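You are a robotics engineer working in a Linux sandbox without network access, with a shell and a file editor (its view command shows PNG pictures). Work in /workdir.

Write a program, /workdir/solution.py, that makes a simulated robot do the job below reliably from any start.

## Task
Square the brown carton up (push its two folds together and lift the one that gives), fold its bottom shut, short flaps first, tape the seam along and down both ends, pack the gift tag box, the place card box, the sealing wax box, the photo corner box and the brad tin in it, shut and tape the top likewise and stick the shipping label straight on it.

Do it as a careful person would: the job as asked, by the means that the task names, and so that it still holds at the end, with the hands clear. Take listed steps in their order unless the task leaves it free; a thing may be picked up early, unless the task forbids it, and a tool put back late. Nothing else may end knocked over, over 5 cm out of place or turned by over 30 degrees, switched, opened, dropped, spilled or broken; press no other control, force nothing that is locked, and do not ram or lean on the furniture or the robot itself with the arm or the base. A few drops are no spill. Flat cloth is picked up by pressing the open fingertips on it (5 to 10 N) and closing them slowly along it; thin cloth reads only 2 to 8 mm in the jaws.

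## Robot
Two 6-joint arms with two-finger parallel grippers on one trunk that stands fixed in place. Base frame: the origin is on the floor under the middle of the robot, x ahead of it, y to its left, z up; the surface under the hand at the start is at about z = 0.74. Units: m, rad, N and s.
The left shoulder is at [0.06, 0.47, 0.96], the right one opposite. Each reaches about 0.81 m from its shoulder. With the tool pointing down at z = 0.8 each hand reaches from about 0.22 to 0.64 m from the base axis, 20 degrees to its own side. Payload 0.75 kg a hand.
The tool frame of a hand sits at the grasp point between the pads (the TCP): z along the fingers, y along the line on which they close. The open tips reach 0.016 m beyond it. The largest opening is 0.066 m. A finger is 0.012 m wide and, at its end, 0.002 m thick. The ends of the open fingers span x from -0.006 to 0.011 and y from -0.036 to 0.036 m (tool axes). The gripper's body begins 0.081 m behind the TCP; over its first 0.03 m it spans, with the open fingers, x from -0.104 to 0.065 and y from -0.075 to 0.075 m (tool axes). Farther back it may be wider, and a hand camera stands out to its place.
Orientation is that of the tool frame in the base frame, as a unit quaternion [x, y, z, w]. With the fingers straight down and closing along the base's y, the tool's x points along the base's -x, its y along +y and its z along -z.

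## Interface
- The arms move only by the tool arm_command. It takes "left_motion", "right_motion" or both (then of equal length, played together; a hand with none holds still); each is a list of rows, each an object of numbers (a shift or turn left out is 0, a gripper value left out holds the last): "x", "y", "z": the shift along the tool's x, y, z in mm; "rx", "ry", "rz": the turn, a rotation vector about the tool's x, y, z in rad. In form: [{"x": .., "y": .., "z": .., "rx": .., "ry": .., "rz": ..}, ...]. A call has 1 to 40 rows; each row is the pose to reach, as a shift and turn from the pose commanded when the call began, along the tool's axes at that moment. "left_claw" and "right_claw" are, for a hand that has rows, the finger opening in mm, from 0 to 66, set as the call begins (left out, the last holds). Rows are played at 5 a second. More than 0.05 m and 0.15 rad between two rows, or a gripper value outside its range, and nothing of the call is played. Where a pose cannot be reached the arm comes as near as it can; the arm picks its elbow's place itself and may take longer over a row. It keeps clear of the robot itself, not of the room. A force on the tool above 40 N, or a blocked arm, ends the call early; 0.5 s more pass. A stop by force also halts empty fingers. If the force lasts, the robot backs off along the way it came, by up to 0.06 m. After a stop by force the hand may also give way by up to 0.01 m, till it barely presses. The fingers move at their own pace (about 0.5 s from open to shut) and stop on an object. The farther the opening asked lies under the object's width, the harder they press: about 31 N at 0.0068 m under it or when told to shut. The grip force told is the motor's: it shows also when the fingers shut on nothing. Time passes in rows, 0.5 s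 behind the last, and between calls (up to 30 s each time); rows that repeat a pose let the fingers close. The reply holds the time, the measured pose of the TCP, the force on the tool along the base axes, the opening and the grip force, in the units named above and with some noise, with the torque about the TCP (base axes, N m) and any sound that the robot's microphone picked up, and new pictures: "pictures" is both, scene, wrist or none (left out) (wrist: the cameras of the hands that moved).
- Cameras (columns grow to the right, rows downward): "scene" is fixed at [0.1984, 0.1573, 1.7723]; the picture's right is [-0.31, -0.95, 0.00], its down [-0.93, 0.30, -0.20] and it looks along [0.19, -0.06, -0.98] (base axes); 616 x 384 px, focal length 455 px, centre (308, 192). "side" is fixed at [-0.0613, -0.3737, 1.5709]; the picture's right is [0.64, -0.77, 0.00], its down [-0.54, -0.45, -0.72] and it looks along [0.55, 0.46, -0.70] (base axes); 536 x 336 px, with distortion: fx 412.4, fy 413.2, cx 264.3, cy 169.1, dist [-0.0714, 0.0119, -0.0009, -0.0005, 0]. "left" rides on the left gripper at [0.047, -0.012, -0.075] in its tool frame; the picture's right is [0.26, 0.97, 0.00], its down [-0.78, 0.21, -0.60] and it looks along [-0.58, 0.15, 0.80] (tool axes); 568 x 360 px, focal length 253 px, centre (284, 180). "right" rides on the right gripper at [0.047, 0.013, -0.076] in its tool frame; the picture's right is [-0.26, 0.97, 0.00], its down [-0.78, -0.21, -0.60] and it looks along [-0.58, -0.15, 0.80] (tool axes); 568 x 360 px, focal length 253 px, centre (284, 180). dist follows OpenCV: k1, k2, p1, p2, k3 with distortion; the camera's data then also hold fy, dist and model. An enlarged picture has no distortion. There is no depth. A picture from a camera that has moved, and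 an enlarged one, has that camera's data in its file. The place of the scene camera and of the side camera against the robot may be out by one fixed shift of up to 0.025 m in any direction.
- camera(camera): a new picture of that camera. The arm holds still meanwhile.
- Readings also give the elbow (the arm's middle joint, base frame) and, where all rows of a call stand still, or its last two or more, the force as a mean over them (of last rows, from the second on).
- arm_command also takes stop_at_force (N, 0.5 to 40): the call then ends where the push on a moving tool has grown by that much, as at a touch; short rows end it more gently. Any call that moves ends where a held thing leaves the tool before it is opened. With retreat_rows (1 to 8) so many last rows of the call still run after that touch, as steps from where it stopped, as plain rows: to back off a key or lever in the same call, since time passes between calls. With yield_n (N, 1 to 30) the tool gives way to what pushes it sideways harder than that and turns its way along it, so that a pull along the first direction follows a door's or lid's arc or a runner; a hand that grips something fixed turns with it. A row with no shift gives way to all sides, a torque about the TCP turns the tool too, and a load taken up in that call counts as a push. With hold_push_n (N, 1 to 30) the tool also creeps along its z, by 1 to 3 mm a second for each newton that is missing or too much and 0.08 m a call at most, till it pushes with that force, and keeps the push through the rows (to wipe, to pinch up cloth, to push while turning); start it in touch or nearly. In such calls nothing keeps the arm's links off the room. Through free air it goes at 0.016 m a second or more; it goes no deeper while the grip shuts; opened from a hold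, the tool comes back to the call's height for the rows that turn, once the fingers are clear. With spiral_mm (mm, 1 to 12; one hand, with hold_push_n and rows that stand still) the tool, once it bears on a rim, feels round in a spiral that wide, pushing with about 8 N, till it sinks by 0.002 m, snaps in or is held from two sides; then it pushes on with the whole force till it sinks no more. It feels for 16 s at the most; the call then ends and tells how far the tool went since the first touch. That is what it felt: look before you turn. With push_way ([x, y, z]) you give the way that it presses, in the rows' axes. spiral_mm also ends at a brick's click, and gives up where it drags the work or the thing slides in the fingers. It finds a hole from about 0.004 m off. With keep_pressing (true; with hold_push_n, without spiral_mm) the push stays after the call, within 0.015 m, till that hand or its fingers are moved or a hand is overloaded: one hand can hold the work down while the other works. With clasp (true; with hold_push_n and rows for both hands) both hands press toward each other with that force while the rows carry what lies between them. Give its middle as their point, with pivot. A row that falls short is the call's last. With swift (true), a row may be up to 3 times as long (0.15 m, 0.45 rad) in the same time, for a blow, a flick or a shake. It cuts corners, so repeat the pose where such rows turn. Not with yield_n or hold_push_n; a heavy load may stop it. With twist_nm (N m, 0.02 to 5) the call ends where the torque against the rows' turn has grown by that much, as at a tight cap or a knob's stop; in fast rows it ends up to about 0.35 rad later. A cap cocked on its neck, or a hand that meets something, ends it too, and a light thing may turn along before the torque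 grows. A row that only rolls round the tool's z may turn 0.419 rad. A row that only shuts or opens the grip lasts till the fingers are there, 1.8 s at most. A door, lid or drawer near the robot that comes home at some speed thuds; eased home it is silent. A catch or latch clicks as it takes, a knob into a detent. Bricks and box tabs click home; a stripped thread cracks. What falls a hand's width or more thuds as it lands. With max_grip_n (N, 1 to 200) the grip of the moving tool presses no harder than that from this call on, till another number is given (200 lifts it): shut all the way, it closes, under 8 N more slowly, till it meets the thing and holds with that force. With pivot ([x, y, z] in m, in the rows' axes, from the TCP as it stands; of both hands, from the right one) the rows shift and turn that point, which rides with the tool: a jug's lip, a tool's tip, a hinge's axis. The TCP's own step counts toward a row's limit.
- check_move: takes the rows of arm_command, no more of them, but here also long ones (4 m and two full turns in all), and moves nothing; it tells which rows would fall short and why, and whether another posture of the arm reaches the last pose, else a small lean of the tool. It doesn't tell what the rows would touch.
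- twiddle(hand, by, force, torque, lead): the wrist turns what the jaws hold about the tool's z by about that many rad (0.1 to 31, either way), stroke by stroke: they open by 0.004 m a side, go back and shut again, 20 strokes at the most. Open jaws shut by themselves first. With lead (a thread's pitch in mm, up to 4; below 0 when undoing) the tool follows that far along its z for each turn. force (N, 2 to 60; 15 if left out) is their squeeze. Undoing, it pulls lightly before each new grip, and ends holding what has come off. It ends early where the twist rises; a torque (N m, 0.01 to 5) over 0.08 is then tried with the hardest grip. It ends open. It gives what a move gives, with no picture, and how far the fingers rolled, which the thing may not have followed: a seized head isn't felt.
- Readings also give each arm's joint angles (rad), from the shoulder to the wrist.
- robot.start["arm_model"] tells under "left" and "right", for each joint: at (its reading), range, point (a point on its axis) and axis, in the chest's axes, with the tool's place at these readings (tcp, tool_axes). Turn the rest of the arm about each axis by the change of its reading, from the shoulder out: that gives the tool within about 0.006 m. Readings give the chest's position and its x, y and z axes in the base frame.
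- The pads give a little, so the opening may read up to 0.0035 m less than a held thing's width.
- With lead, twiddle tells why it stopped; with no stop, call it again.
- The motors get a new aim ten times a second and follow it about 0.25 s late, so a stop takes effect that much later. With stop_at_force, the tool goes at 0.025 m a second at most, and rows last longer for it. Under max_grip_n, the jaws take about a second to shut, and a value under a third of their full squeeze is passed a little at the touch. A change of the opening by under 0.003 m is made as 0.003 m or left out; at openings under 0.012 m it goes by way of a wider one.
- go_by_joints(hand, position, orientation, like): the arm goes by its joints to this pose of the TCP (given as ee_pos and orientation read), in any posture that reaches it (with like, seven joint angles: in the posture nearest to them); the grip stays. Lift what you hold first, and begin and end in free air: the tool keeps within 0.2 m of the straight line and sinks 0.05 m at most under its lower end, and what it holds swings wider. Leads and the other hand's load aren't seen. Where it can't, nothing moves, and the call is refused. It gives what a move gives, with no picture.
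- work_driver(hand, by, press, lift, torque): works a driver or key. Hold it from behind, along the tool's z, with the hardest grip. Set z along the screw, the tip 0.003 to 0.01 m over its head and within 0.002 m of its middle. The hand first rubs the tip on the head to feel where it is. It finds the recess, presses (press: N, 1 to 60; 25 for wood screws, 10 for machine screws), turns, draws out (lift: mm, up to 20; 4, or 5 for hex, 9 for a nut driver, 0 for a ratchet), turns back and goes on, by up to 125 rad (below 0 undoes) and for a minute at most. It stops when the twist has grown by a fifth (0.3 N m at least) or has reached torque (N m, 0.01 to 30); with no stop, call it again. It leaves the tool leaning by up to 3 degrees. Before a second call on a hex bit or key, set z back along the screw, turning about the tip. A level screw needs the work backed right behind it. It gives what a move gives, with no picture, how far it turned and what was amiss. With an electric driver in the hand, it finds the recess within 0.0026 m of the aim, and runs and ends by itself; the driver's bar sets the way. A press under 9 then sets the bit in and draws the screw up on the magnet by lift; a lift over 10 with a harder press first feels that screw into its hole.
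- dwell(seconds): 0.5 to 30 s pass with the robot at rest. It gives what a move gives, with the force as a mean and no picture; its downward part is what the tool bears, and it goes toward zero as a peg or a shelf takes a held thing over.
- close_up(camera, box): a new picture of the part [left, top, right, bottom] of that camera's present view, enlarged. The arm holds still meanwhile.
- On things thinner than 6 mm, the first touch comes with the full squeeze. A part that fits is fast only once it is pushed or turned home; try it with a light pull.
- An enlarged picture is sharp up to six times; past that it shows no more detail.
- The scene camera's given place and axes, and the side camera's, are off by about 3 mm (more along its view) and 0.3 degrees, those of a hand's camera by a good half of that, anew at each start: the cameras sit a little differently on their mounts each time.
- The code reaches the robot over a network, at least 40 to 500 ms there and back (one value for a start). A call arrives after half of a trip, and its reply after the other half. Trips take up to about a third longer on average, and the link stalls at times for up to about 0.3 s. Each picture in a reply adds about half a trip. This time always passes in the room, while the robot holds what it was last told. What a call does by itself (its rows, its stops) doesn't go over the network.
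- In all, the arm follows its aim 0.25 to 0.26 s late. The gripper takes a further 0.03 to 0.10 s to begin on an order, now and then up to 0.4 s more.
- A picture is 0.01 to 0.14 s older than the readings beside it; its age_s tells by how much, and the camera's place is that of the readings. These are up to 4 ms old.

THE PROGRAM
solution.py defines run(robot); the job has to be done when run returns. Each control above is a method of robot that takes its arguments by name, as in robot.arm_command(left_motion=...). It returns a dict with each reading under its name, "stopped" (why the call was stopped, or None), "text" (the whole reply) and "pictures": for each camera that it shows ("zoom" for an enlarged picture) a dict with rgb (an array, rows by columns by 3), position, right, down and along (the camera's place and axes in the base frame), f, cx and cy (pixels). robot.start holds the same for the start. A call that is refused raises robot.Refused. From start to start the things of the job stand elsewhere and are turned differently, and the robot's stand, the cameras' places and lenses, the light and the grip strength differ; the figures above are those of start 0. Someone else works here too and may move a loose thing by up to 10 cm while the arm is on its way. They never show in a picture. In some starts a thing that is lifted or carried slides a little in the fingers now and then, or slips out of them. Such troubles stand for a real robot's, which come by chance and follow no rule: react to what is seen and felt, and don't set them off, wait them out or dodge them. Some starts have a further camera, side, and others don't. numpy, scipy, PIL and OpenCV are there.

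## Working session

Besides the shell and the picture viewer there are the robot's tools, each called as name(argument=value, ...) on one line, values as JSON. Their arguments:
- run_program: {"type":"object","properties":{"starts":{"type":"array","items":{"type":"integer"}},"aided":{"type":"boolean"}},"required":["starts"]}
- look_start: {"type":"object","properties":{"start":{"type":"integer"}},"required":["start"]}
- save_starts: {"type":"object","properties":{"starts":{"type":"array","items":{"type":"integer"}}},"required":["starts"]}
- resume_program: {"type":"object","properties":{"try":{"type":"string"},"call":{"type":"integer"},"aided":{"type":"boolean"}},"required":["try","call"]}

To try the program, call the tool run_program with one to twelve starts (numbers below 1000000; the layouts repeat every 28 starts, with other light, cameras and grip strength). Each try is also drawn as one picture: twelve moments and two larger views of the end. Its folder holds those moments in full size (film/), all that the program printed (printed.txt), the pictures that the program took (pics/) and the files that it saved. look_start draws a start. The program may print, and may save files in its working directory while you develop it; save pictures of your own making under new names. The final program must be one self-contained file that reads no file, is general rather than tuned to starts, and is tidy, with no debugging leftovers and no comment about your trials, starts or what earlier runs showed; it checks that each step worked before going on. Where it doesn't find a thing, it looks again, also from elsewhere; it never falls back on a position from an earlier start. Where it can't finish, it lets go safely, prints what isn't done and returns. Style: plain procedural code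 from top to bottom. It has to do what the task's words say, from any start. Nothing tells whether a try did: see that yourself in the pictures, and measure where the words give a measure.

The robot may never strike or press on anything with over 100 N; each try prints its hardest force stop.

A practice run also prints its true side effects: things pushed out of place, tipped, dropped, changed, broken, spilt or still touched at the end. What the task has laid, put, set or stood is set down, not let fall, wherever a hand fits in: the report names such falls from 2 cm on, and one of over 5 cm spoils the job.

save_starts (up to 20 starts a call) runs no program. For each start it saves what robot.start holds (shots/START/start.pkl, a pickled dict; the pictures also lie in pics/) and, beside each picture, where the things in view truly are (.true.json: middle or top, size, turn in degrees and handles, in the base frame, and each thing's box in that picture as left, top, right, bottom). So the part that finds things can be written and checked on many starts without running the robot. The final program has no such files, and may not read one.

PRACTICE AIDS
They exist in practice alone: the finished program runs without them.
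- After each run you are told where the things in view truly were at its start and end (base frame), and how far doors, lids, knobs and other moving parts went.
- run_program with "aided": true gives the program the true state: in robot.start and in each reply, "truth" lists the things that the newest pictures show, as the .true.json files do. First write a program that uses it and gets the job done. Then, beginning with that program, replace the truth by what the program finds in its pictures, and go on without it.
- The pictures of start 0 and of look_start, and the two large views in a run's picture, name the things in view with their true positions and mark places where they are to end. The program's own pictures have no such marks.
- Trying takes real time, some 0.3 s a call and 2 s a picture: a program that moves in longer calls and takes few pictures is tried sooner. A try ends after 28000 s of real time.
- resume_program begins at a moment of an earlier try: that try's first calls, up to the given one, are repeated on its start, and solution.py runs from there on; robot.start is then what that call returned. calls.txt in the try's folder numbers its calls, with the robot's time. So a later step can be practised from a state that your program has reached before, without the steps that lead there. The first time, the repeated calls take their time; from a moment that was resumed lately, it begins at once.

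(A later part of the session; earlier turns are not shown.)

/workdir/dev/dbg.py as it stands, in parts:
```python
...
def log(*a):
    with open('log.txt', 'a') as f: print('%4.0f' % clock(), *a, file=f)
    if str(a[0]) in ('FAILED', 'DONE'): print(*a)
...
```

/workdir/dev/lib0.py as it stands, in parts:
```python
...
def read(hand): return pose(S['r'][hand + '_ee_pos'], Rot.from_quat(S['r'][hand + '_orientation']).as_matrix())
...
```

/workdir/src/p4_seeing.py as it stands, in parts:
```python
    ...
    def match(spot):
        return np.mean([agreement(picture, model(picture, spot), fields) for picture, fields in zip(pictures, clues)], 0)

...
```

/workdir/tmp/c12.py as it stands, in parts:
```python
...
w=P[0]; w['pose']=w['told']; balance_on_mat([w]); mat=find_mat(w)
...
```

run_program(starts=[120,121,122,123,124,125,126,127,128,129,130,139])

```text
start 120: the program ran to its end; ended at 1420 s after 913 calls; force stops 0; side effects: none; picture: runs/162_start120/film.png
truly, at the start (base frame, m): brown carton middle [0.48, 0.19, 0.742], turned -90.0 degrees; gift tag box middle [0.57, 0.49, 0.759], turned -93.0 degrees; brown carton inside top [0.438, 0.19, 0.818], turned -90.0 degrees; place card box middle [0.57, 0.4, 0.76], turned -87.0 degrees; sealing wax box middle [0.435, 0.49, 0.757], turned -87.0 degrees; photo corner box middle [0.46, 0.4, 0.758], turned -93.0 degrees; brad tin middle [0.38, 0.4, 0.756], turned -90.0 degrees; shipping label middle [0.464, -0.325, 0.815], turned -90.0 degrees; brown carton back bottom flap middle [0.394, 0.04, 0.751], turned to 0.0 degrees (shut 90.0, open 0.0); brown carton back wall middle [0.48, 0.04, 0.751], turned to 178.0 degrees (shut 90.0, open 0.0); brown carton front bottom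 flap middle [0.394, 0.19, 0.742], turned to 0.0 degrees (shut 90.0, open 0.0); order tray middle [0.485, 0.445, 0.745], turned -90.0 degrees; brown carton left bottom flap middle [0.398, 0.225, 0.748], turned to 0.0 degrees (shut 90.0, open 0.0); blue tape gun middle [0.496, -0.164, 0.769], turned 0.0 degrees; brown carton back top flap middle [0.567, 0.04, 0.751], turned to 0.0 degrees (shut 90.0, open 0.0); brown carton left wall middle [0.48, 0.225, 0.748], turned to 2.0 degrees (shut 90.0, open 0.0)
truly, at the end (base frame, m): brown carton middle [0.393, 0.146, 0.79], turned -21.0 degrees; gift tag box middle [0.339, 0.066, 0.76], turned 160.0 degrees; brown carton inside top [0.366, 0.074, 0.748], turned -21.0 degrees; place card box middle [0.364, 0.068, 0.787], turned 162.0 degrees; sealing wax box middle [0.392, 0.052, 0.758], turned 161.0 degrees; photo corner box middle [0.376, 0.097, 0.815], turned 161.0 degrees; brad tin middle [0.361, 0.043, 0.813], turned 161.0 degrees; shipping label middle [0.362, 0.058, 0.84], turned -111.0 degrees; order tray middle [0.485, 0.445, 0.745], turned -90.0 degrees
truly, parts that move: brown carton back bottom flap turns from 90 (shut) to 0 (open) degrees: 0 at the start, -1.5 to 90.6 on the way, 90 at the end; brown carton back wall turns from 90 (shut) to 0 (open) degrees: 178 at the start, 54.3 to 178 on the way, 92.6 at the end; brown carton front bottom flap turns from 90 (shut) to 0 (open) degrees: 0 at the start, -1.4 to 90.5 on the way, 90 at the end; brown carton left bottom flap turns from 90 (shut) to 0 (open) degrees: 0 at the start, 0 to 165.5 on the way, 89.7 at the end; brown carton back top flap turns from 90 (shut) to 0 (open) degrees: 0 at the start, -1.8 to 90.4 on the way, 90.4 at the end; brown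 carton left wall turns from 90 (shut) to 0 (open) degrees: 2 at the start, 2 to 125.7 on the way, 87.4 at the end; brown carton front top flap turns from 90 (shut) to 0 (open) degrees: 0 at the start, -1.1 to 90.4 on the way, 90.4 at the end; brown carton left top flap turns from 90 (shut) to 0 (open) degrees: 0 at the start, 0 to 161.2 on the way, 94.2 at the end
FAILED lay_strip3 lay_strip Failed the tape gun has slid in the hand ['lay_strip:2167', 'pick_gun:1925', 'check_grip:1838']
DONE []

start 121: the program ran to its end; ended at 1474 s after 897 calls; force stops 0; side effects: none; picture: runs/162_start121/film.png
truly, at the start (base frame, m): brown carton middle [0.45, 0.024, 0.742], turned -93.0 degrees; gift tag box middle [0.578, 0.337, 0.759], turned -92.0 degrees; brown carton inside top [0.408, 0.027, 0.818], turned -93.0 degrees; place card box middle [0.579, 0.247, 0.76], turned -86.0 degrees; sealing wax box middle [0.443, 0.334, 0.757], turned -86.0 degrees; photo corner box middle [0.469, 0.245, 0.758], turned -92.0 degrees; brad tin middle [0.389, 0.243, 0.756], turned -89.0 degrees; shipping label middle [0.456, -0.488, 0.815], turned -110.0 degrees; order tray middle [0.493, 0.29, 0.745], turned -89.0 degrees; brown carton left bottom flap middle [0.37, 0.064, 0.748], turned to 0.0 degrees (shut 90.0, open 0.0); brown carton left wall middle [0.452, 0.06, 0.748], turned to 2.0 degrees (shut 90.0, open 0.0); brown carton back bottom flap middle [0.356, -0.12, 0.751], turned to 0.0 degrees (shut 90.0, open 0.0); brown carton front bottom flap middle [0.364, 0.029, 0.742], turned to 0.0 degrees (shut 90.0, open 0.0); brown carton left top flap middle [0.535, 0.055, 0.748], turned to 0.0 degrees (shut 90.0, open 0.0); brown carton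 back wall middle [0.442, -0.125, 0.751], turned to 178.0 degrees (shut 90.0, open 0.0); brown carton front top flap middle [0.536, 0.02, 0.742], turned to 0.0 degrees (shut 90.0, open 0.0)
truly, at the end (base frame, m): brown carton middle [0.41, 0.068, 0.79], turned -21.0 degrees; gift tag box middle [0.359, -0.01, 0.76], turned 160.0 degrees; brown carton inside top [0.383, -0.004, 0.748], turned -21.0 degrees; place card box middle [0.382, -0.01, 0.787], turned 162.0 degrees; sealing wax box middle [0.408, -0.026, 0.758], turned 161.0 degrees; photo corner box middle [0.393, 0.013, 0.815], turned 161.0 degrees; brad tin middle [0.375, -0.041, 0.813], turned 112.0 degrees; shipping label middle [0.377, -0.018, 0.84], turned -110.0 degrees; label feeder middle [0.481, -0.497, 0.777], turned -110.0 degrees
truly, parts that move: brown carton left bottom flap turns from 90 (shut) to 0 (open) degrees: 0 at the start, 0 to 160.4 on the way, 89.7 at the end; brown carton left wall turns from 90 (shut) to 0 (open) degrees: 2 at the start, 2 to 124.4 on the way, 87.4 at the end; brown carton back bottom flap turns from 90 (shut) to 0 (open) degrees: 0 at the start, -1.5 to 90.5 on the way, 90 at the end; brown carton front bottom flap turns from 90 (shut) to 0 (open) degrees: 0 at the start, -1.4 to 90.5 on the way, 90 at the end; brown carton left top flap turns from 90 (shut) to 0 (open) degrees: 0 at the start, 0 to 169.1 on the way, 97.1 at the end; brown carton back wall turns from 90 (shut) to 0 (open) degrees: 178 at the start, 55.6 to 178 on the way, 92.6 at the end; brown carton front top flap turns from 90 (shut) to 0 (open) degrees: 0 at the start, -0.2 to 90.5 on the way, 90.4 at the end; brown carton back top flap turns from 90 (shut) to 0 (open) degrees: 0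 at the start, -0.2 to 90.4 on the way, 90.4 at the end
DONE []

start 122: the program ran to its end; ended at 1734 s after 933 calls; force stops 0; side effects: none; picture: runs/162_start122/film.png
truly, at the start (base frame, m): brown carton middle [0.494, 0.116, 0.742], turned -87.0 degrees; gift tag box middle [0.609, 0.429, 0.759], turned -90.0 degrees; brown carton inside top [0.452, 0.114, 0.818], turned -87.0 degrees; place card box middle [0.615, 0.339, 0.76], turned -84.0 degrees; sealing wax box middle [0.475, 0.421, 0.757], turned -84.0 degrees; photo corner box middle [0.505, 0.333, 0.758], turned -90.0 degrees; brad tin middle [0.425, 0.328, 0.756], turned -87.0 degrees; shipping label middle [0.566, -0.38, 0.815], turned -105.0 degrees; brown carton back bottom flap middle [0.415, -0.038, 0.751], turned to 0.0 degrees (shut 90.0, open 0.0); brown carton front bottom flap middle [0.408, 0.112, 0.742], turned to 0.0 degrees (shut 90.0, open 0.0); brown carton back wall middle [0.501, -0.034, 0.751], turned to 178.0 degrees (shut 90.0, open 0.0); brown carton left bottom flap middle [0.411, 0.147, 0.748], turned to 0.0 degrees (shut 90.0, open 0.0); brown carton left wall middle [0.493, 0.151, 0.748], turned to 2.0 degrees (shut 90.0, open 0.0); blue tape gun middle [0.506, -0.221, 0.769], turned 3.0 degrees; order tray middle [0.527, 0.379, 0.745], turned -87.0 degrees; brown carton back top flap middle [0.587, -0.03, 0.751], turned to 0.0 degrees (shut 90.0, open 0.0)
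truly, at the end (base frame, m): brown carton middle [0.423, 0.127, 0.79], turned -22.0 degrees; gift tag box middle [0.37, 0.049, 0.76], turned 159.0 degrees; brown carton inside top [0.395, 0.056, 0.748], turned -22.0 degrees; place card box middle [0.394, 0.051, 0.787], turned 161.0 degrees; sealing wax box middle [0.42, 0.032, 0.758], turned 161.0 degrees; photo corner box middle [0.406, 0.073, 0.815], turned 161.0 degrees; brad tin middle [0.39, 0.015, 0.812], turned 165.0 degrees; shipping label middle [0.39, 0.045, 0.84], turned -111.0 degrees
truly, parts that move: brown carton back bottom flap turns from 90 (shut) to 0 (open) degrees: 0 at the start, -1.4 to 90.8 on the way, 90 at the end; brown carton front bottom flap turns from 90 (shut) to 0 (open) degrees: 0 at the start, -1.3 to 90.7 on the way, 90 at the end; brown carton back wall turns from 90 (shut) to 0 (open) degrees: 178 at the start, 56.3 to 178 on the way, 92.6 at the end; brown carton left bottom flap turns from 90 (shut) to 0 (open) degrees: 0 at the start, 0 to 158.3 on the way, 89.7 at the end; brown carton left wall turns from 90 (shut) to 0 (open) degrees: 2 at the start, 2 to 123.7 on the way, 87.4 at the end; brown carton back top flap turns from 90 (shut) to 0 (open) degrees: 0 at the start, -1.3 to 90.4 on the way, 90.4 at the end; brown carton front top flap turns from 90 (shut) to 0 (open) degrees: 0 at the start, -0.5 to 90.5 on the way, 90.4 at the end; brown carton left top flap turns from 90 (shut) to 0 (open) degrees: 0 at the start, 0 to 159.6 on the way, 94.5 at the end
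FAILED stand_on_top stand_on_top Failed something is in the way beside the carton ['stand_on_top:1501', 'turn_over:1460']
FAILED lay_strip3 lay_strip Failed a joint of the left arm would come to its end ['lay_strip:2168', 'run_tape:2116', 'press:2073', 'go:444']
DONE []

start 123: the program ran to its end; ended at 1401 s after 877 calls; force stops 0; side effects: none; picture: runs/162_start123/film.png
truly, at the start (base frame, m): brown carton middle [0.43, 0.09, 0.742], turned -90.0 degrees; gift tag box middle [0.304, 0.262, 0.759], turned 87.0 degrees; brown carton inside top [0.388, 0.09, 0.818], turned -90.0 degrees; place card box middle [0.304, 0.352, 0.76], turned 93.0 degrees; sealing wax box middle [0.439, 0.262, 0.757], turned 93.0 degrees; photo corner box middle [0.414, 0.352, 0.758], turned 87.0 degrees; brad tin middle [0.494, 0.352, 0.756], turned 90.0 degrees; shipping label middle [0.369, -0.461, 0.815], turned -60.0 degrees; brown carton back bottom flap middle [0.344, -0.06, 0.751], turned to 0.0 degrees (shut 90.0, open 0.0); brown carton back wall middle [0.43, -0.06, 0.751], turned to 178.0 degrees (shut 90.0, open 0.0); brown carton front bottom flap middle [0.344, 0.09, 0.742], turned to 0.0 degrees (shut 90.0, open 0.0); brown carton left bottom flap middle [0.348, 0.125, 0.748], turned to 0.0 degrees (shut 90.0, open 0.0); brown carton back top flap middle [0.517, -0.06, 0.751], turned to 0.0 degrees (shut 90.0, open 0.0); brown carton left wall middle [0.43, 0.125, 0.748], turned to 2.0 degrees (shut 90.0, open 0.0); brown carton front top flap middle [0.517, 0.09, 0.742], turned to 0.0 degrees (shut 90.0, open 0.0); order tray middle [0.389, 0.307, 0.745], turned 90.0 degrees
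truly, at the end (base frame, m): brown carton middle [0.4, 0.058, 0.79], turned -21.0 degrees; gift tag box middle [0.347, -0.02, 0.76], turned -19.0 degrees; brown carton inside top [0.372, -0.014, 0.748], turned -21.0 degrees; place card box middle [0.372, -0.019, 0.787], turned -19.0 degrees; sealing wax box middle [0.398, -0.036, 0.758], turned -19.0 degrees; photo corner box middle [0.382, 0.005, 0.815], turned -21.0 degrees; brad tin middle [0.365, -0.045, 0.813], turned -19.0 degrees; shipping label middle [0.368, -0.03, 0.84], turned -111.0 degrees; label feeder middle [0.391, -0.448, 0.777], turned -60.0 degrees
truly, parts that move: brown carton back bottom flap turns from 90 (shut) to 0 (open) degrees: 0 at the start, -1.5 to 90.5 on the way, 90 at the end; brown carton back wall turns from 90 (shut) to 0 (open) degrees: 178 at the start, 53.4 to 178 on the way, 92.6 at the end; brown carton front bottom flap turns from 90 (shut) to 0 (open) degrees: 0 at the start, -1.4 to 90.5 on the way, 90 at the end; brown carton left bottom flap turns from 90 (shut) to 0 (open) degrees: 0 at the start, 0 to 162.4 on the way, 89.7 at the end; brown carton back top flap turns from 90 (shut) to 0 (open) degrees: 0 at the start, -0.1 to 90.4 on the way, 90.4 at the end; brown carton left wall turns from 90 (shut) to 0 (open) degrees: 2 at the start, 2 to 126.6 on the way, 87.4 at the end; brown carton front top flap turns from 90 (shut) to 0 (open) degrees: 0 at the start, -0.7 to 90.4 on the way, 90.3 at the end; brown carton left top flap turns from 90 (shut) to 0 (open) degrees: 0 at the start, 0 to 157.3 on the way, 90.6 at the end
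DONE []

start 124: the program ran to its end; ended at 1533 s after 885 calls; force stops 0; side effects: none; picture: runs/162_start124/film.png
truly, at the start (base frame, m): gift tag box middle [0.519, 0.372, 0.759], turned -93.0 degrees; brown carton inside top [0.403, 0.099, 0.818], turned -105.0 degrees; place card box middle [0.519, 0.282, 0.76], turned -87.0 degrees; sealing wax box middle [0.384, 0.373, 0.757], turned -87.0 degrees; photo corner box middle [0.409, 0.282, 0.758], turned -93.0 degrees; brad tin middle [0.329, 0.283, 0.756], turned -90.0 degrees; shipping label middle [0.341, -0.436, 0.815], turned -102.0 degrees; brown carton back bottom flap middle [0.32, -0.034, 0.751], turned to 0.0 degrees (shut 90.0, open 0.0); brown carton back wall middle [0.404, -0.056, 0.751], turned to 178.0 degrees (shut 90.0, open 0.0); brown carton back top flap middle [0.487, -0.079, 0.751], turned to 0.0 degrees (shut 90.0, open 0.0); brown carton front bottom flap middle [0.36, 0.111, 0.742], turned to 0.0 degrees (shut 90.0, open 0.0); brown carton left bottom flap middle [0.373, 0.144, 0.748], turned to 0.0 degrees (shut 90.0, open 0.0); brown carton left wall middle [0.452, 0.122, 0.748], turned to 2.0 degrees (shut 90.0, open 0.0); order tray middle [0.434, 0.327, 0.745], turned -90.0 degrees; brown carton front top flap middle [0.526, 0.065, 0.742], turned to 0.0 degrees (shut 90.0, open 0.0); brown carton left top flap middle [0.532, 0.1, 0.748], turned to 0.0 degrees (shut 90.0, open 0.0)
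truly, at the end (base frame, m): brown carton middle [0.391, 0.106, 0.79], turned -20.0 degrees; gift tag box middle [0.338, 0.024, 0.76], turned 161.0 degrees; brown carton inside top [0.365, 0.034, 0.748], turned -20.0 degrees; place card box middle [0.364, 0.032, 0.787], turned 163.0 degrees; sealing wax box middle [0.392, 0.012, 0.758], turned 163.0 degrees; photo corner box middle [0.376, 0.051, 0.815], turned 159.0 degrees; brad tin middle [0.361, 0.0, 0.812], turned 159.0 degrees; shipping label middle [0.361, 0.016, 0.84], turned -109.0 degrees; label feeder middle [0.366, -0.441, 0.777], turned -102.0 degrees
truly, parts that move: brown carton back bottom flap turns from 90 (shut) to 0 (open) degrees: 0 at the start, -1.5 to 90.5 on the way, 90 at the end; brown carton back wall turns from 90 (shut) to 0 (open) degrees: 178 at the start, 55.8 to 178 on the way, 92.6 at the end; brown carton back top flap turns from 90 (shut) to 0 (open) degrees: 0 at the start, -0.4 to 90.4 on the way, 90.4 at the end; brown carton front bottom flap turns from 90 (shut) to 0 (open) degrees: 0 at the start, -1.4 to 90.5 on the way, 90 at the end; brown carton left bottom flap turns from 90 (shut) to 0 (open) degrees: 0 at the start, 0 to 172 on the way, 89.7 at the end; brown carton left wall turns from 90 (shut) to 0 (open) degrees: 2 at the start, 2 to 124.2 on the way, 87.4 at the end; brown carton front top flap turns from 90 (shut) to 0 (open) degrees: 0 at the start, -2.8 to 90.4 on the way, 90.4 at the end; brown carton left top flap turns from 90 (shut) to 0 (open) degrees: 0 at the start, 0 to 160.1 on the way, 93.5 at the end
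DONE []

start 125: the program ran to its end; ended at 1288 s after 852 calls; force stops 0; side effects: none; picture: runs/162_start125/film.png
truly, at the start (base frame, m): brown carton middle [0.48, 0.09, 0.742], turned -90.0 degrees; gift tag box middle [0.57, 0.39, 0.759], turned -93.0 degrees; brown carton inside top [0.438, 0.09, 0.818], turned -90.0 degrees; place card box middle [0.57, 0.3, 0.76], turned -87.0 degrees; sealing wax box middle [0.435, 0.39, 0.757], turned -87.0 degrees; photo corner box middle [0.46, 0.3, 0.758], turned -93.0 degrees; brad tin middle [0.38, 0.3, 0.756], turned -90.0 degrees; shipping label middle [0.464, -0.425, 0.815], turned -90.0 degrees; order tray middle [0.485, 0.345, 0.745], turned -90.0 degrees; brown carton back bottom flap middle [0.394, -0.06, 0.751], turned to 0.0 degrees (shut 90.0, open 0.0); brown carton front bottom flap middle [0.394, 0.09, 0.742], turned to 0.0 degrees (shut 90.0, open 0.0); brown carton left bottom flap middle [0.398, 0.125, 0.748], turned to 0.0 degrees (shut 90.0, open 0.0); brown carton back wall middle [0.481, -0.06, 0.751], turned to 178.0 degrees (shut 90.0, open 0.0); teal t-shirt middle [0.68, 0.573, 0.776], its own corners (two of the hem, then the upper outer ends) [[0.685, 0.494, 0.745], [0.677, 0.566, 0.745], [0.779, 0.623, 0.745], [0.604, 0.518, 0.745]], the middle of its top edge [0.703, 0.657, 0.749], 20% lying open; brown carton left wall middle [0.48, 0.125, 0.748], turned to 2.0 degrees (shut 90.0, open 0.0); washing tub middle [0.69, 0.57, 0.775], turned 0.0 degrees
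truly, at the end (base frame, m): brown carton middle [0.41, 0.053, 0.79], turned -22.0 degrees; gift tag box middle [0.356, -0.024, 0.76], turned 159.0 degrees; brown carton inside top [0.382, -0.018, 0.748], turned -22.0 degrees; place card box middle [0.38, -0.022, 0.787], turned 161.0 degrees; sealing wax box middle [0.408, -0.039, 0.758], turned 161.0 degrees; photo corner box middle [0.393, -0.001, 0.815], turned 162.0 degrees; brad tin middle [0.376, -0.052, 0.813], turned 162.0 degrees; shipping label middle [0.375, -0.033, 0.84], turned -112.0 degrees; label feeder middle [0.49, -0.425, 0.777], turned -90.0 degrees
truly, parts that move: brown carton back bottom flap turns from 90 (shut) to 0 (open) degrees: 0 at the start, -1.5 to 90.5 on the way, 90 at the end; brown carton front bottom flap turns from 90 (shut) to 0 (open) degrees: 0 at the start, -1.4 to 90.4 on the way, 90 at the end; brown carton left bottom flap turns from 90 (shut) to 0 (open) degrees: 0 at the start, 0 to 161.8 on the way, 89.7 at the end; brown carton back wall turns from 90 (shut) to 0 (open) degrees: 178 at the start, 55.3 to 178 on the way, 92.6 at the end; brown carton left wall turns from 90 (shut) to 0 (open) degrees: 2 at the start, 2 to 124.7 on the way, 87.4 at the end; brown carton back top flap turns from 90 (shut) to 0 (open) degrees: 0 at the start, -1.6 to 90.5 on the way, 90.4 at the end; brown carton front top flap turns from 90 (shut) to 0 (open) degrees: 0 at the start, 0 to 90.6 on the way, 90.5 at the end; brown carton left top flap turns from 90 (shut) to 0 (open) degrees: 0 at the start, 0 to 167.7 on the way, 97.8 at the end
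DONE []

start 126: the program ran to its end; ended at 1497 s after 968 calls; force stops 0; side effects: none; picture: runs/162_start126/film.png
truly, at the start (base frame, m): gift tag box middle [0.52, 0.44, 0.759], turned -93.0 degrees; brown carton inside top [0.424, 0.157, 0.818], turned -83.0 degrees; place card box middle [0.52, 0.35, 0.76], turned -87.0 degrees; sealing wax box middle [0.385, 0.44, 0.757], turned -87.0 degrees; photo corner box middle [0.41, 0.35, 0.758], turned -93.0 degrees; brad tin middle [0.33, 0.35, 0.756], turned -90.0 degrees; shipping label middle [0.448, -0.367, 0.815], turned -113.0 degrees; brown carton back bottom flap middle [0.399, 0.003, 0.751], turned to 0.0 degrees (shut 90.0, open 0.0); brown carton front bottom flap middle [0.38, 0.152, 0.742], turned to 0.0 degrees (shut 90.0, open 0.0); brown carton back wall middle [0.484, 0.014, 0.751], turned to 178.0 degrees (shut 90.0, open 0.0); brown carton left bottom flap middle [0.379, 0.187, 0.748], turned to 0.0 degrees (shut 90.0, open 0.0); brown carton right wall middle [0.489, -0.021, 0.744], turned to 2.0 degrees (shut 90.0, open 0.0); blue tape gun middle [0.418, -0.193, 0.769], turned -5.0 degrees; brown carton left wall middle [0.461, 0.197, 0.748], turned to 2.0 degrees (shut 90.0, open 0.0); order tray middle [0.435, 0.395, 0.745], turned -90.0 degrees; brown carton back top flap middle [0.57, 0.025, 0.751], turned to 0.0 degrees (shut 90.0, open 0.0)
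truly, at the end (base frame, m): brown carton middle [0.391, 0.134, 0.79], turned -20.0 degrees; gift tag box middle [0.338, 0.054, 0.76], turned 162.0 degrees; brown carton inside top [0.365, 0.062, 0.748], turned -20.0 degrees; place card box middle [0.363, 0.055, 0.787], turned 162.0 degrees; sealing wax box middle [0.389, 0.042, 0.758], turned -19.0 degrees; photo corner box middle [0.372, 0.079, 0.815], turned 162.0 degrees; brad tin middle [0.359, 0.025, 0.813], turned 161.0 degrees; shipping label middle [0.362, 0.044, 0.84], turned -111.0 degrees; order tray middle [0.435, 0.395, 0.745], turned -90.0 degrees; teal t-shirt middle [0.63, 0.623, 0.776], its own corners (two of the hem, then the upper outer ends) [[0.635, 0.544, 0.745], [0.627, 0.616, 0.745], [0.729, 0.673, 0.745], [0.554, 0.568, 0.745]], the middle of its top edge [0.653, 0.707, 0.749], 20% lying open
truly, parts that move: brown carton back bottom flap turns from 90 (shut) to 0 (open) degrees: 0 at the start, -1.5 to 90.5 on the way, 90 at the end; brown carton front bottom flap turns from 90 (shut) to 0 (open) degrees: 0 at the start, -1.4 to 90.4 on the way, 90 at the end; brown carton back wall turns from 90 (shut) to 0 (open) degrees: 178 at the start, 55 to 178 on the way, 92.6 at the end; brown carton left bottom flap turns from 90 (shut) to 0 (open) degrees: 0 at the start, 0 to 160.8 on the way, 89.7 at the end; brown carton right wall turns from 90 (shut) to 0 (open) degrees: 2 at the start, 2 to 125 on the way, 87.4 at the end; brown carton left wall turns from 90 (shut) to 0 (open) degrees: 2 at the start, 2 to 125 on the way, 87.4 at the end; brown carton back top flap turns from 90 (shut) to 0 (open) degrees: 0 at the start, 0 to 90.5 on the way, 90.4 at the end; brown carton right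 top flap turns from 90 (shut) to 0 (open) degrees: -0 at the start, -0 to 164.2 on the way, 94.3 at the end
DONE []

start 127: the program ran to its end; ended at 1566 s after 870 calls; force stops 0; side effects: none; picture: runs/162_start127/film.png
truly, at the start (base frame, m): brown carton middle [0.436, 0.148, 0.742], turned -90.0 degrees; gift tag box middle [0.518, 0.432, 0.759], turned -94.0 degrees; brown carton inside top [0.394, 0.148, 0.818], turned -90.0 degrees; place card box middle [0.517, 0.342, 0.76], turned -88.0 degrees; sealing wax box middle [0.383, 0.433, 0.757], turned -88.0 degrees; photo corner box middle [0.407, 0.343, 0.758], turned -94.0 degrees; brad tin middle [0.327, 0.344, 0.756], turned -91.0 degrees; shipping label middle [0.365, -0.387, 0.815], turned -82.0 degrees; brown carton back bottom flap middle [0.35, -0.002, 0.751], turned to 0.0 degrees (shut 90.0, open 0.0); brown carton back wall middle [0.436, -0.002, 0.751], turned to 178.0 degrees (shut 90.0, open 0.0); brown carton front bottom flap middle [0.349, 0.148, 0.742], turned to 0.0 degrees (shut 90.0, open 0.0); order tray middle [0.432, 0.388, 0.745], turned -91.0 degrees; brown carton left bottom flap middle [0.353, 0.183, 0.748], turned to 0.0 degrees (shut 90.0, open 0.0); brown carton back top flap middle [0.522, -0.001, 0.751], turned to 0.0 degrees (shut 90.0, open 0.0); blue tape gun middle [0.413, -0.232, 0.769], turned 2.0 degrees; brown carton left wall middle [0.436, 0.183, 0.748], turned to 2.0 degrees (shut 90.0, open 0.0)
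truly, at the end (base frame, m): brown carton middle [0.385, 0.096, 0.79], turned -21.0 degrees; gift tag box middle [0.331, 0.019, 0.76], turned 160.0 degrees; brown carton inside top [0.358, 0.024, 0.748], turned -21.0 degrees; place card box middle [0.357, 0.023, 0.787], turned 162.0 degrees; sealing wax box middle [0.385, 0.005, 0.758], turned -19.0 degrees; photo corner box middle [0.366, 0.044, 0.815], turned 161.0 degrees; brad tin middle [0.353, -0.011, 0.812], turned 160.0 degrees; shipping label middle [0.353, 0.01, 0.84], turned -110.0 degrees; label feeder middle [0.391, -0.383, 0.777], turned -82.0 degrees
truly, parts that move: brown carton back bottom flap turns from 90 (shut) to 0 (open) degrees: 0 at the start, -1.5 to 90.6 on the way, 90 at the end; brown carton back wall turns from 90 (shut) to 0 (open) degrees: 178 at the start, 51.7 to 178 on the way, 92.6 at the end; brown carton front bottom flap turns from 90 (shut) to 0 (open) degrees: 0 at the start, -1.4 to 90.4 on the way, 90 at the end; brown carton left bottom flap turns from 90 (shut) to 0 (open) degrees: 0 at the start, -0.2 to 160.5 on the way, 89.7 at the end; brown carton back top flap turns from 90 (shut) to 0 (open) degrees: 0 at the start, -0.2 to 90.4 on the way, 90.4 at the end; brown carton left wall turns from 90 (shut) to 0 (open) degrees: 2 at the start, 2 to 128.3 on the way, 87.4 at the end; brown carton front top flap turns from 90 (shut) to 0 (open) degrees: 0 at the start, -1.4 to 90.4 on the way, 90.3 at the end; brown carton left top flap turns from 90 (shut) to 0 (open) degrees: 0 at the start, 0 to 156.7 on the way, 90.6 at the end
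DONE []

start 128: the program ran to its end; ended at 1503 s after 880 calls; force stops 0; side effects: none; picture: runs/162_start128/film.png
truly, at the start (base frame, m): brown carton middle [0.471, 0.147, 0.742], turned -109.0 degrees; gift tag box middle [0.514, 0.437, 0.759], turned -91.0 degrees; brown carton inside top [0.431, 0.16, 0.818], turned -109.0 degrees; place card box middle [0.517, 0.347, 0.76], turned -85.0 degrees; sealing wax box middle [0.379, 0.432, 0.757], turned -85.0 degrees; photo corner box middle [0.407, 0.343, 0.758], turned -91.0 degrees; brad tin middle [0.327, 0.341, 0.756], turned -88.0 degrees; shipping label middle [0.396, -0.366, 0.815], turned -87.0 degrees; brown carton back bottom flap middle [0.341, 0.032, 0.751], turned to 0.0 degrees (shut 90.0, open 0.0); brown carton right bottom flap middle [0.333, -0.002, 0.744], turned to -0.0 degrees (shut 90.0, open 0.0); brown carton back wall middle [0.423, 0.005, 0.751], turned to 178.0 degrees (shut 90.0, open 0.0); brown carton right wall middle [0.411, -0.029, 0.744], turned to 2.0 degrees (shut 90.0, open 0.0); brown carton front bottom flap middle [0.389, 0.174, 0.742], turned to 0.0 degrees (shut 90.0, open 0.0); brown carton back top flap middle [0.504, -0.023, 0.751], turned to 0.0 degrees (shut 90.0, open 0.0); brown carton left bottom flap middle [0.404, 0.206, 0.748], turned to 0.0 degrees (shut 90.0, open 0.0); blue tape gun middle [0.408, -0.208, 0.769], turned 6.0 degrees
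truly, at the end (base frame, m): brown carton middle [0.382, 0.14, 0.79], turned -20.0 degrees; gift tag box middle [0.329, 0.065, 0.76], turned 160.0 degrees; brown carton inside top [0.356, 0.068, 0.748], turned -20.0 degrees; place card box middle [0.353, 0.062, 0.787], turned 163.0 degrees; sealing wax box middle [0.381, 0.05, 0.758], turned -17.0 degrees; photo corner box middle [0.365, 0.087, 0.815], turned 162.0 degrees; brad tin middle [0.349, 0.032, 0.813], turned 164.0 degrees; shipping label middle [0.352, 0.053, 0.84], turned -110.0 degrees
truly, parts that move: brown carton back bottom flap turns from 90 (shut) to 0 (open) degrees: 0 at the start, -1.5 to 90.6 on the way, 90 at the end; brown carton right bottom flap turns from 90 (shut) to 0 (open) degrees: -0 at the start, -0 to 153.4 on the way, 89.7 at the end; brown carton back wall turns from 90 (shut) to 0 (open) degrees: 178 at the start, 54.8 to 178 on the way, 92.6 at the end; brown carton right wall turns from 90 (shut) to 0 (open) degrees: 2 at the start, 2 to 125.2 on the way, 87.4 at the end; brown carton front bottom flap turns from 90 (shut) to 0 (open) degrees: 0 at the start, -1.4 to 90.5 on the way, 90 at the end; brown carton back top flap turns from 90 (shut) to 0 (open) degrees: 0 at the start, 0 to 90.4 on the way, 90.4 at the end; brown carton left bottom flap turns from 90 (shut) to 0 (open) degrees: 0 at the start, 0 to 160.8 on the way, 89.7 at the end; brown carton left wall turns from 90 (shut) to 0 (open) degrees: 2 at the start, 2 to 125.2 on the way, 87.4 at the end
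DONE []

start 129: the program ran to its end; ended at 1663 s after 848 calls; force stops 0; side effects: none; picture: runs/162_start129/film.png
truly, at the start (base frame, m): brown carton middle [0.487, 0.052, 0.742], turned -121.0 degrees; gift tag box middle [0.566, 0.382, 0.759], turned -91.0 degrees; brown carton inside top [0.451, 0.074, 0.818], turned -121.0 degrees; place card box middle [0.569, 0.292, 0.76], turned -85.0 degrees; sealing wax box middle [0.431, 0.377, 0.757], turned -85.0 degrees; photo corner box middle [0.459, 0.288, 0.758], turned -91.0 degrees; brad tin middle [0.379, 0.285, 0.756], turned -88.0 degrees; shipping label middle [0.474, -0.436, 0.815], turned -90.0 degrees; order tray middle [0.482, 0.334, 0.745], turned -88.0 degrees; brown carton back bottom flap middle [0.336, -0.032, 0.751], turned to 0.0 degrees (shut 90.0, open 0.0); brown carton right bottom flap middle [0.321, -0.064, 0.744], turned to -0.0 degrees (shut 90.0, open 0.0); brown carton back wall middle [0.41, -0.077, 0.751], turned to 178.0 degrees (shut 90.0, open 0.0); brown carton back top flap middle [0.484, -0.121, 0.751], turned to 0.0 degrees (shut 90.0, open 0.0); brown carton left bottom flap middle [0.434, 0.124, 0.748], turned to 0.0 degrees (shut 90.0, open 0.0); brown carton front bottom flap middle [0.413, 0.096, 0.742], turned to 0.0 degrees (shut 90.0, open 0.0); teal t-shirt middle [0.681, 0.573, 0.776], its own corners (two of the hem, then the upper outer ends) [[0.685, 0.494, 0.745], [0.677, 0.566, 0.745], [0.779, 0.622, 0.745], [0.604, 0.518, 0.745]], the middle of its top edge [0.704, 0.657, 0.749], 20% lying open
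truly, at the end (base frame, m): gift tag box middle [0.361, -0.022, 0.76], turned 161.0 degrees; brown carton inside top [0.385, -0.015, 0.748], turned -20.0 degrees; place card box middle [0.384, -0.02, 0.787], turned 162.0 degrees; sealing wax box middle [0.41, -0.036, 0.758], turned -19.0 degrees; photo corner box middle [0.394, 0.001, 0.815], turned 162.0 degrees; brad tin middle [0.379, -0.056, 0.813], turned 166.0 degrees; shipping label middle [0.379, -0.029, 0.84], turned -111.0 degrees; label feeder middle [0.5, -0.436, 0.777], turned -90.0 degrees
truly, parts that move: brown carton back bottom flap turns from 90 (shut) to 0 (open) degrees: 0 at the start, -1.5 to 90.5 on the way, 90 at the end; brown carton right bottom flap turns from 90 (shut) to 0 (open) degrees: -0 at the start, -0 to 172 on the way, 89.7 at the end; brown carton back wall turns from 90 (shut) to 0 (open) degrees: 178 at the start, 58.2 to 178 on the way, 92.6 at the end; brown carton back top flap turns from 90 (shut) to 0 (open) degrees: 0 at the start, -0.9 to 90.4 on the way, 90.4 at the end; brown carton left bottom flap turns from 90 (shut) to 0 (open) degrees: 0 at the start, 0 to 161.4 on the way, 89.7 at the end; brown carton front bottom flap turns from 90 (shut) to 0 (open) degrees: 0 at the start, -1.4 to 90.4 on the way, 90 at the end; brown carton left wall turns from 90 (shut) to 0 (open) degrees: 2 at the start, 2 to 121.8 on the way, 87.4 at the end; brown carton front top flap turns from 90 (shut) to 0 (open) degrees: 0 at the start, -0.1 to 90.4 on the way, 90.4 at the end
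DONE []

start 130: the program ran to its end; ended at 1687 s after 876 calls; force stops 0; side effects: none; picture: runs/162_start130/film.png
truly, at the start (base frame, m): gift tag box middle [0.343, 0.289, 0.759], turned 85.0 degrees; brown carton inside top [0.38, 0.085, 0.818], turned -113.0 degrees; place card box middle [0.347, 0.379, 0.76], turned 91.0 degrees; sealing wax box middle [0.478, 0.284, 0.757], turned 91.0 degrees; photo corner box middle [0.456, 0.375, 0.758], turned 85.0 degrees; brad tin middle [0.536, 0.372, 0.756], turned 88.0 degrees; shipping label middle [0.39, -0.417, 0.815], turned -109.0 degrees; order tray middle [0.43, 0.331, 0.745], turned 88.0 degrees; brown carton back bottom flap middle [0.281, -0.037, 0.751], turned to 0.0 degrees (shut 90.0, open 0.0); teal t-shirt middle [0.63, 0.573, 0.776], its own corners (two of the hem, then the upper outer ends) [[0.635, 0.494, 0.745], [0.627, 0.566, 0.745], [0.729, 0.623, 0.745], [0.554, 0.518, 0.745]], the middle of its top edge [0.653, 0.657, 0.749], 20% lying open; brown carton back wall middle [0.361, -0.07, 0.751], turned to 178.0 degrees (shut 90.0, open 0.0); washing tub middle [0.64, 0.57, 0.775], turned 0.0 degrees; brown carton back top flap middle [0.441, -0.103, 0.751], turned to 0.0 degrees (shut 90.0, open 0.0); brown carton front bottom flap middle [0.339, 0.102, 0.742], turned to 0.0 degrees (shut 90.0, open 0.0); brown carton left bottom flap middle [0.356, 0.133, 0.748], turned to 0.0 degrees (shut 90.0, open 0.0); brown carton left wall middle [0.432, 0.101, 0.748], turned to 2.0 degrees (shut 90.0, open 0.0)
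truly, at the end (base frame, m): brown carton middle [0.387, 0.134, 0.79], turned -20.0 degrees; gift tag box middle [0.337, 0.058, 0.76], turned -18.0 degrees; brown carton inside top [0.361, 0.062, 0.748], turned -20.0 degrees; place card box middle [0.359, 0.057, 0.787], turned -17.0 degrees; sealing wax box middle [0.387, 0.044, 0.758], turned 162.0 degrees; photo corner box middle [0.375, 0.084, 0.815], turned -21.0 degrees; brad tin middle [0.355, 0.022, 0.813], turned -20.0 degrees; shipping label middle [0.357, 0.046, 0.84], turned -110.0 degrees; label feeder middle [0.415, -0.425, 0.777], turned -109.0 degrees
truly, parts that move: brown carton back bottom flap turns from 90 (shut) to 0 (open) degrees: 0 at the start, -1.5 to 90.5 on the way, 90 at the end; brown carton back wall turns from 90 (shut) to 0 (open) degrees: 178 at the start, 56.9 to 178 on the way, 92.6 at the end; brown carton back top flap turns from 90 (shut) to 0 (open) degrees: 0 at the start, -1.1 to 90.5 on the way, 90.4 at the end; brown carton front bottom flap turns from 90 (shut) to 0 (open) degrees: 0 at the start, -1.4 to 90.5 on the way, 90 at the end; brown carton left bottom flap turns from 90 (shut) to 0 (open) degrees: 0 at the start, 0 to 159.9 on the way, 89.7 at the end; brown carton left wall turns from 90 (shut) to 0 (open) degrees: 2 at the start, 2 to 123.1 on the way, 87.4 at the end; brown carton front top flap turns from 90 (shut) to 0 (open) degrees: 0 at the start, -0.3 to 90.5 on the way, 90.5 at the end; brown carton left top flap turns from 90 (shut) to 0 (open) degrees: 0 at the start, 0 to 163.2 on the way, 97.2 at the end
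DONE []

start 139: the program ran to its end; ended at 1378 s after 909 calls; force stops 1, the hardest at 40 N; side effects: none; picture: runs/162_start139/film.png
truly, at the start (base frame, m): brown carton middle [0.476, 0.025, 0.742], turned -91.0 degrees; gift tag box middle [0.568, 0.329, 0.759], turned -96.0 degrees; brown carton inside top [0.434, 0.026, 0.818], turned -91.0 degrees; place card box middle [0.564, 0.24, 0.76], turned -90.0 degrees; sealing wax box middle [0.434, 0.336, 0.757], turned -90.0 degrees; photo corner box middle [0.455, 0.245, 0.758], turned -96.0 degrees; brad tin middle [0.375, 0.248, 0.756], turned -93.0 degrees; shipping label middle [0.493, -0.509, 0.815], turned -73.0 degrees; brown carton back bottom flap middle [0.386, -0.123, 0.751], turned to 0.0 degrees (shut 90.0, open 0.0); brown carton back wall middle [0.473, -0.125, 0.751], turned to 178.0 degrees (shut 90.0, open 0.0); brown carton front bottom flap middle [0.39, 0.027, 0.742], turned to 0.0 degrees (shut 90.0, open 0.0); order tray middle [0.482, 0.288, 0.745], turned -93.0 degrees; brown carton left bottom flap middle [0.394, 0.062, 0.748], turned to 0.0 degrees (shut 90.0, open 0.0); brown carton left wall middle [0.477, 0.06, 0.748], turned to 2.0 degrees (shut 90.0, open 0.0); brown carton back top flap middle [0.559, -0.127, 0.751], turned to 0.0 degrees (shut 90.0, open 0.0); brown carton front top flap middle [0.562, 0.023, 0.742], turned to 0.0 degrees (shut 90.0, open 0.0)
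truly, at the end (base frame, m): brown carton middle [0.406, 0.064, 0.79], turned -19.0 degrees; gift tag box middle [0.359, -0.015, 0.76], turned 163.0 degrees; brown carton inside top [0.382, -0.009, 0.748], turned -19.0 degrees; place card box middle [0.38, -0.018, 0.787], turned 164.0 degrees; sealing wax box middle [0.406, -0.033, 0.758], turned 164.0 degrees; photo corner box middle [0.393, 0.01, 0.815], turned 165.0 degrees; brad tin middle [0.376, -0.047, 0.813], turned 165.0 degrees; shipping label middle [0.377, -0.027, 0.84], turned -109.0 degrees; label feeder middle [0.518, -0.501, 0.777], turned -73.0 degrees
truly, parts that move: brown carton back bottom flap turns from 90 (shut) to 0 (open) degrees: 0 at the start, -1.4 to 90.4 on the way, 90 at the end; brown carton back wall turns from 90 (shut) to 0 (open) degrees: 178 at the start, 54.9 to 178 on the way, 92.6 at the end; brown carton front bottom flap turns from 90 (shut) to 0 (open) degrees: 0 at the start, -1.4 to 90.4 on the way, 90 at the end; brown carton left bottom flap turns from 90 (shut) to 0 (open) degrees: 0 at the start, 0 to 161.4 on the way, 89.7 at the end; brown carton left wall turns from 90 (shut) to 0 (open) degrees: 2 at the start, 2 to 125.1 on the way, 87.4 at the end; brown carton back top flap turns from 90 (shut) to 0 (open) degrees: 0 at the start, -1.6 to 90.5 on the way, 90.4 at the end; brown carton front top flap turns from 90 (shut) to 0 (open) degrees: 0 at the start, -0.7 to 90.4 on the way, 90.4 at the end; brown carton left top flap turns from 90 (shut) to 0 (open) degrees: 0 at the start, -0.3 to 159.3 on the way, 94.3 at the end
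FAILED pack pack Failed stopped in row 3 (left hand): the force on the tool passed its limit at 40 N (th ['pack:2371', 'pack_one:2342', 'go:445', 'play:2601', 'play:403', 'carry_on:416']
DONE []
```

```bash
cd /workdir; cp -r src src_bak_162; ls runs/162_start120/film | tail -4; ./lg 162_start139 "MARK pack" 150 | head -24; python3 - <<'E'
import glob,re,numpy as np
for d in sorted(glob.glob('/workdir/runs/162_start*')):
    L=open(d+'/log.txt').read(); M=open(d+'/moves.txt').read().split('\n')
    a=int(re.search(r'(\d+) MARK pack',L).group(1)); b=int(re.search(r'(\d+) MARK fold_shut2',L).group(1)); out=[]; last=None
    for m in M:
        x=re.match(r'\s*([\d.]+) \d+ l \[\s*(-?\d+)\s+(-?\d+)\s+(\d+)\] err \[(.*?)\].* F \[(.*?)\] w([\d.]+)',m)
        if x and a<float(x.group(1))<b:
            z=int(x.group(4))
            if z in (767,769,791,819) and int(x.group(3))<200 and z!=last: out.append('%d%+.0f'%(z,float(x.group(5).split()[2])))
            last=z
    print(d[-3:],*out)
E
```

```text
08_792s.png
09_985s.png
10_1154s.png
11_1420s.png
 620 MARK pack call 386 real 473
 620 gift tag box scene 94 [569 331] -4.8 m0.73
 620 gift tag box scene 95 [569 331] -4.8 m0.72
 626 carton 96 upright [402 -40] 89.5 [92  0  2  0  0] m0.63 d [1 0] 
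 640 carton 97 upright [378  40] 99.1 [92  0  4 -4  0] m0.89 d [0 0] 
 644 gift tag box left 98 [568 330] -4.8 m0.75
 651 STOP arm_command stopped in row 5 (left hand): the held thing left the tool; the commanded p l [594 328 846] F[2 0 1] r [ 262 -699 1014] F[ 2 -3 
 658 carton 99 upright [378  40] 99.1 [92  0  3 -4  0] m0.89 d [0 0] 
 658 fits gift  [100] l up 1237/0.69 down 1/0.00 side 5/0.00  end 1/0.00
 665 fits gift  [102, 101] l up 5322/0.74 down -1592/-0.24 side -1401/-0.35  end -1297/-0.28
 665 FOUND gift tag box label up [ 580  330 -366]
 676 carton 104 upright [378  40] 99.1 [92  0  4 -4  0] m0.89 d [0 0] 
 679 carton 105 upright [378  39] 99.1 [92  0  3 -5  1] m0.29 d [ 0 -1] 
 685 STOP arm_command stopped in row 3 (left hand): the force on the tool passed its limit at 40  l [442  17 827] F[ 3 -5  4] r [ 261 -698 1014] F[ 0 
 686 FAILED pack pack Failed stopped in row 3 (left hand): the force on the tool passed its limit at 40 N (th ['pack:2371', 'pack_one:2342', 'go:445',
 693 heard: thud
 698 carton 106 upright [501  80] 85.3 [93 -2  1  0  0] m0.87 d [122  41] 
 698 carton 107 upright [503  80] 85.6 [93  0  1 -2  0] m0.87 d [3 0] 
 698 fits gift  [108] l up 1209/0.66 down 203/0.12 side 206/0.20  end 153/0.20
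 706 fits gift  [110, 109] l up 5230/0.74 down -1671/-0.23 side -1511/-0.35  end -1453/-0.37
 706 FOUND gift tag box label up [ 566  336 -366]
 713 carton 111 upright [501  80] 85.1 [93 -2  0  0  0] m0.71 d [-2  0] 
 727 carton 112 upright [417  30] 83.6 [93 -4  3  0 -1] m0.93 d [0 3] 
 730 gift tag box left 113 [565 335] -364.2 m0.76
120 767+5 791-0 769+3 791+2 819+1 819+1
121 767+5 791+0 769+3 791-2 819-2 819+1
122 767+5 791-1 769+4 791+0 819+2 819+2
123 767+5 791-4 769+3 791+1 819+3 819+2
124 767+5 791-0 769-0 791+2 819+0 819-0
125 767+5 791-1 769+3 791-1 819-0 819-0
126 767+6 791+2 769+3 791-0 819+1 819-1
127 767+5 791-1 769-1 791-2 819+0 819+1
128 767+5 791-0 769+2 791+3 819-0 819-2
129 767+5 791+0 769+3 791-1 819-0 819+0
130 767+5 791-0 769+2 791+0 819-1 819-1
139 767+4 791-2 769+2 791-1 819-1 819+0
```

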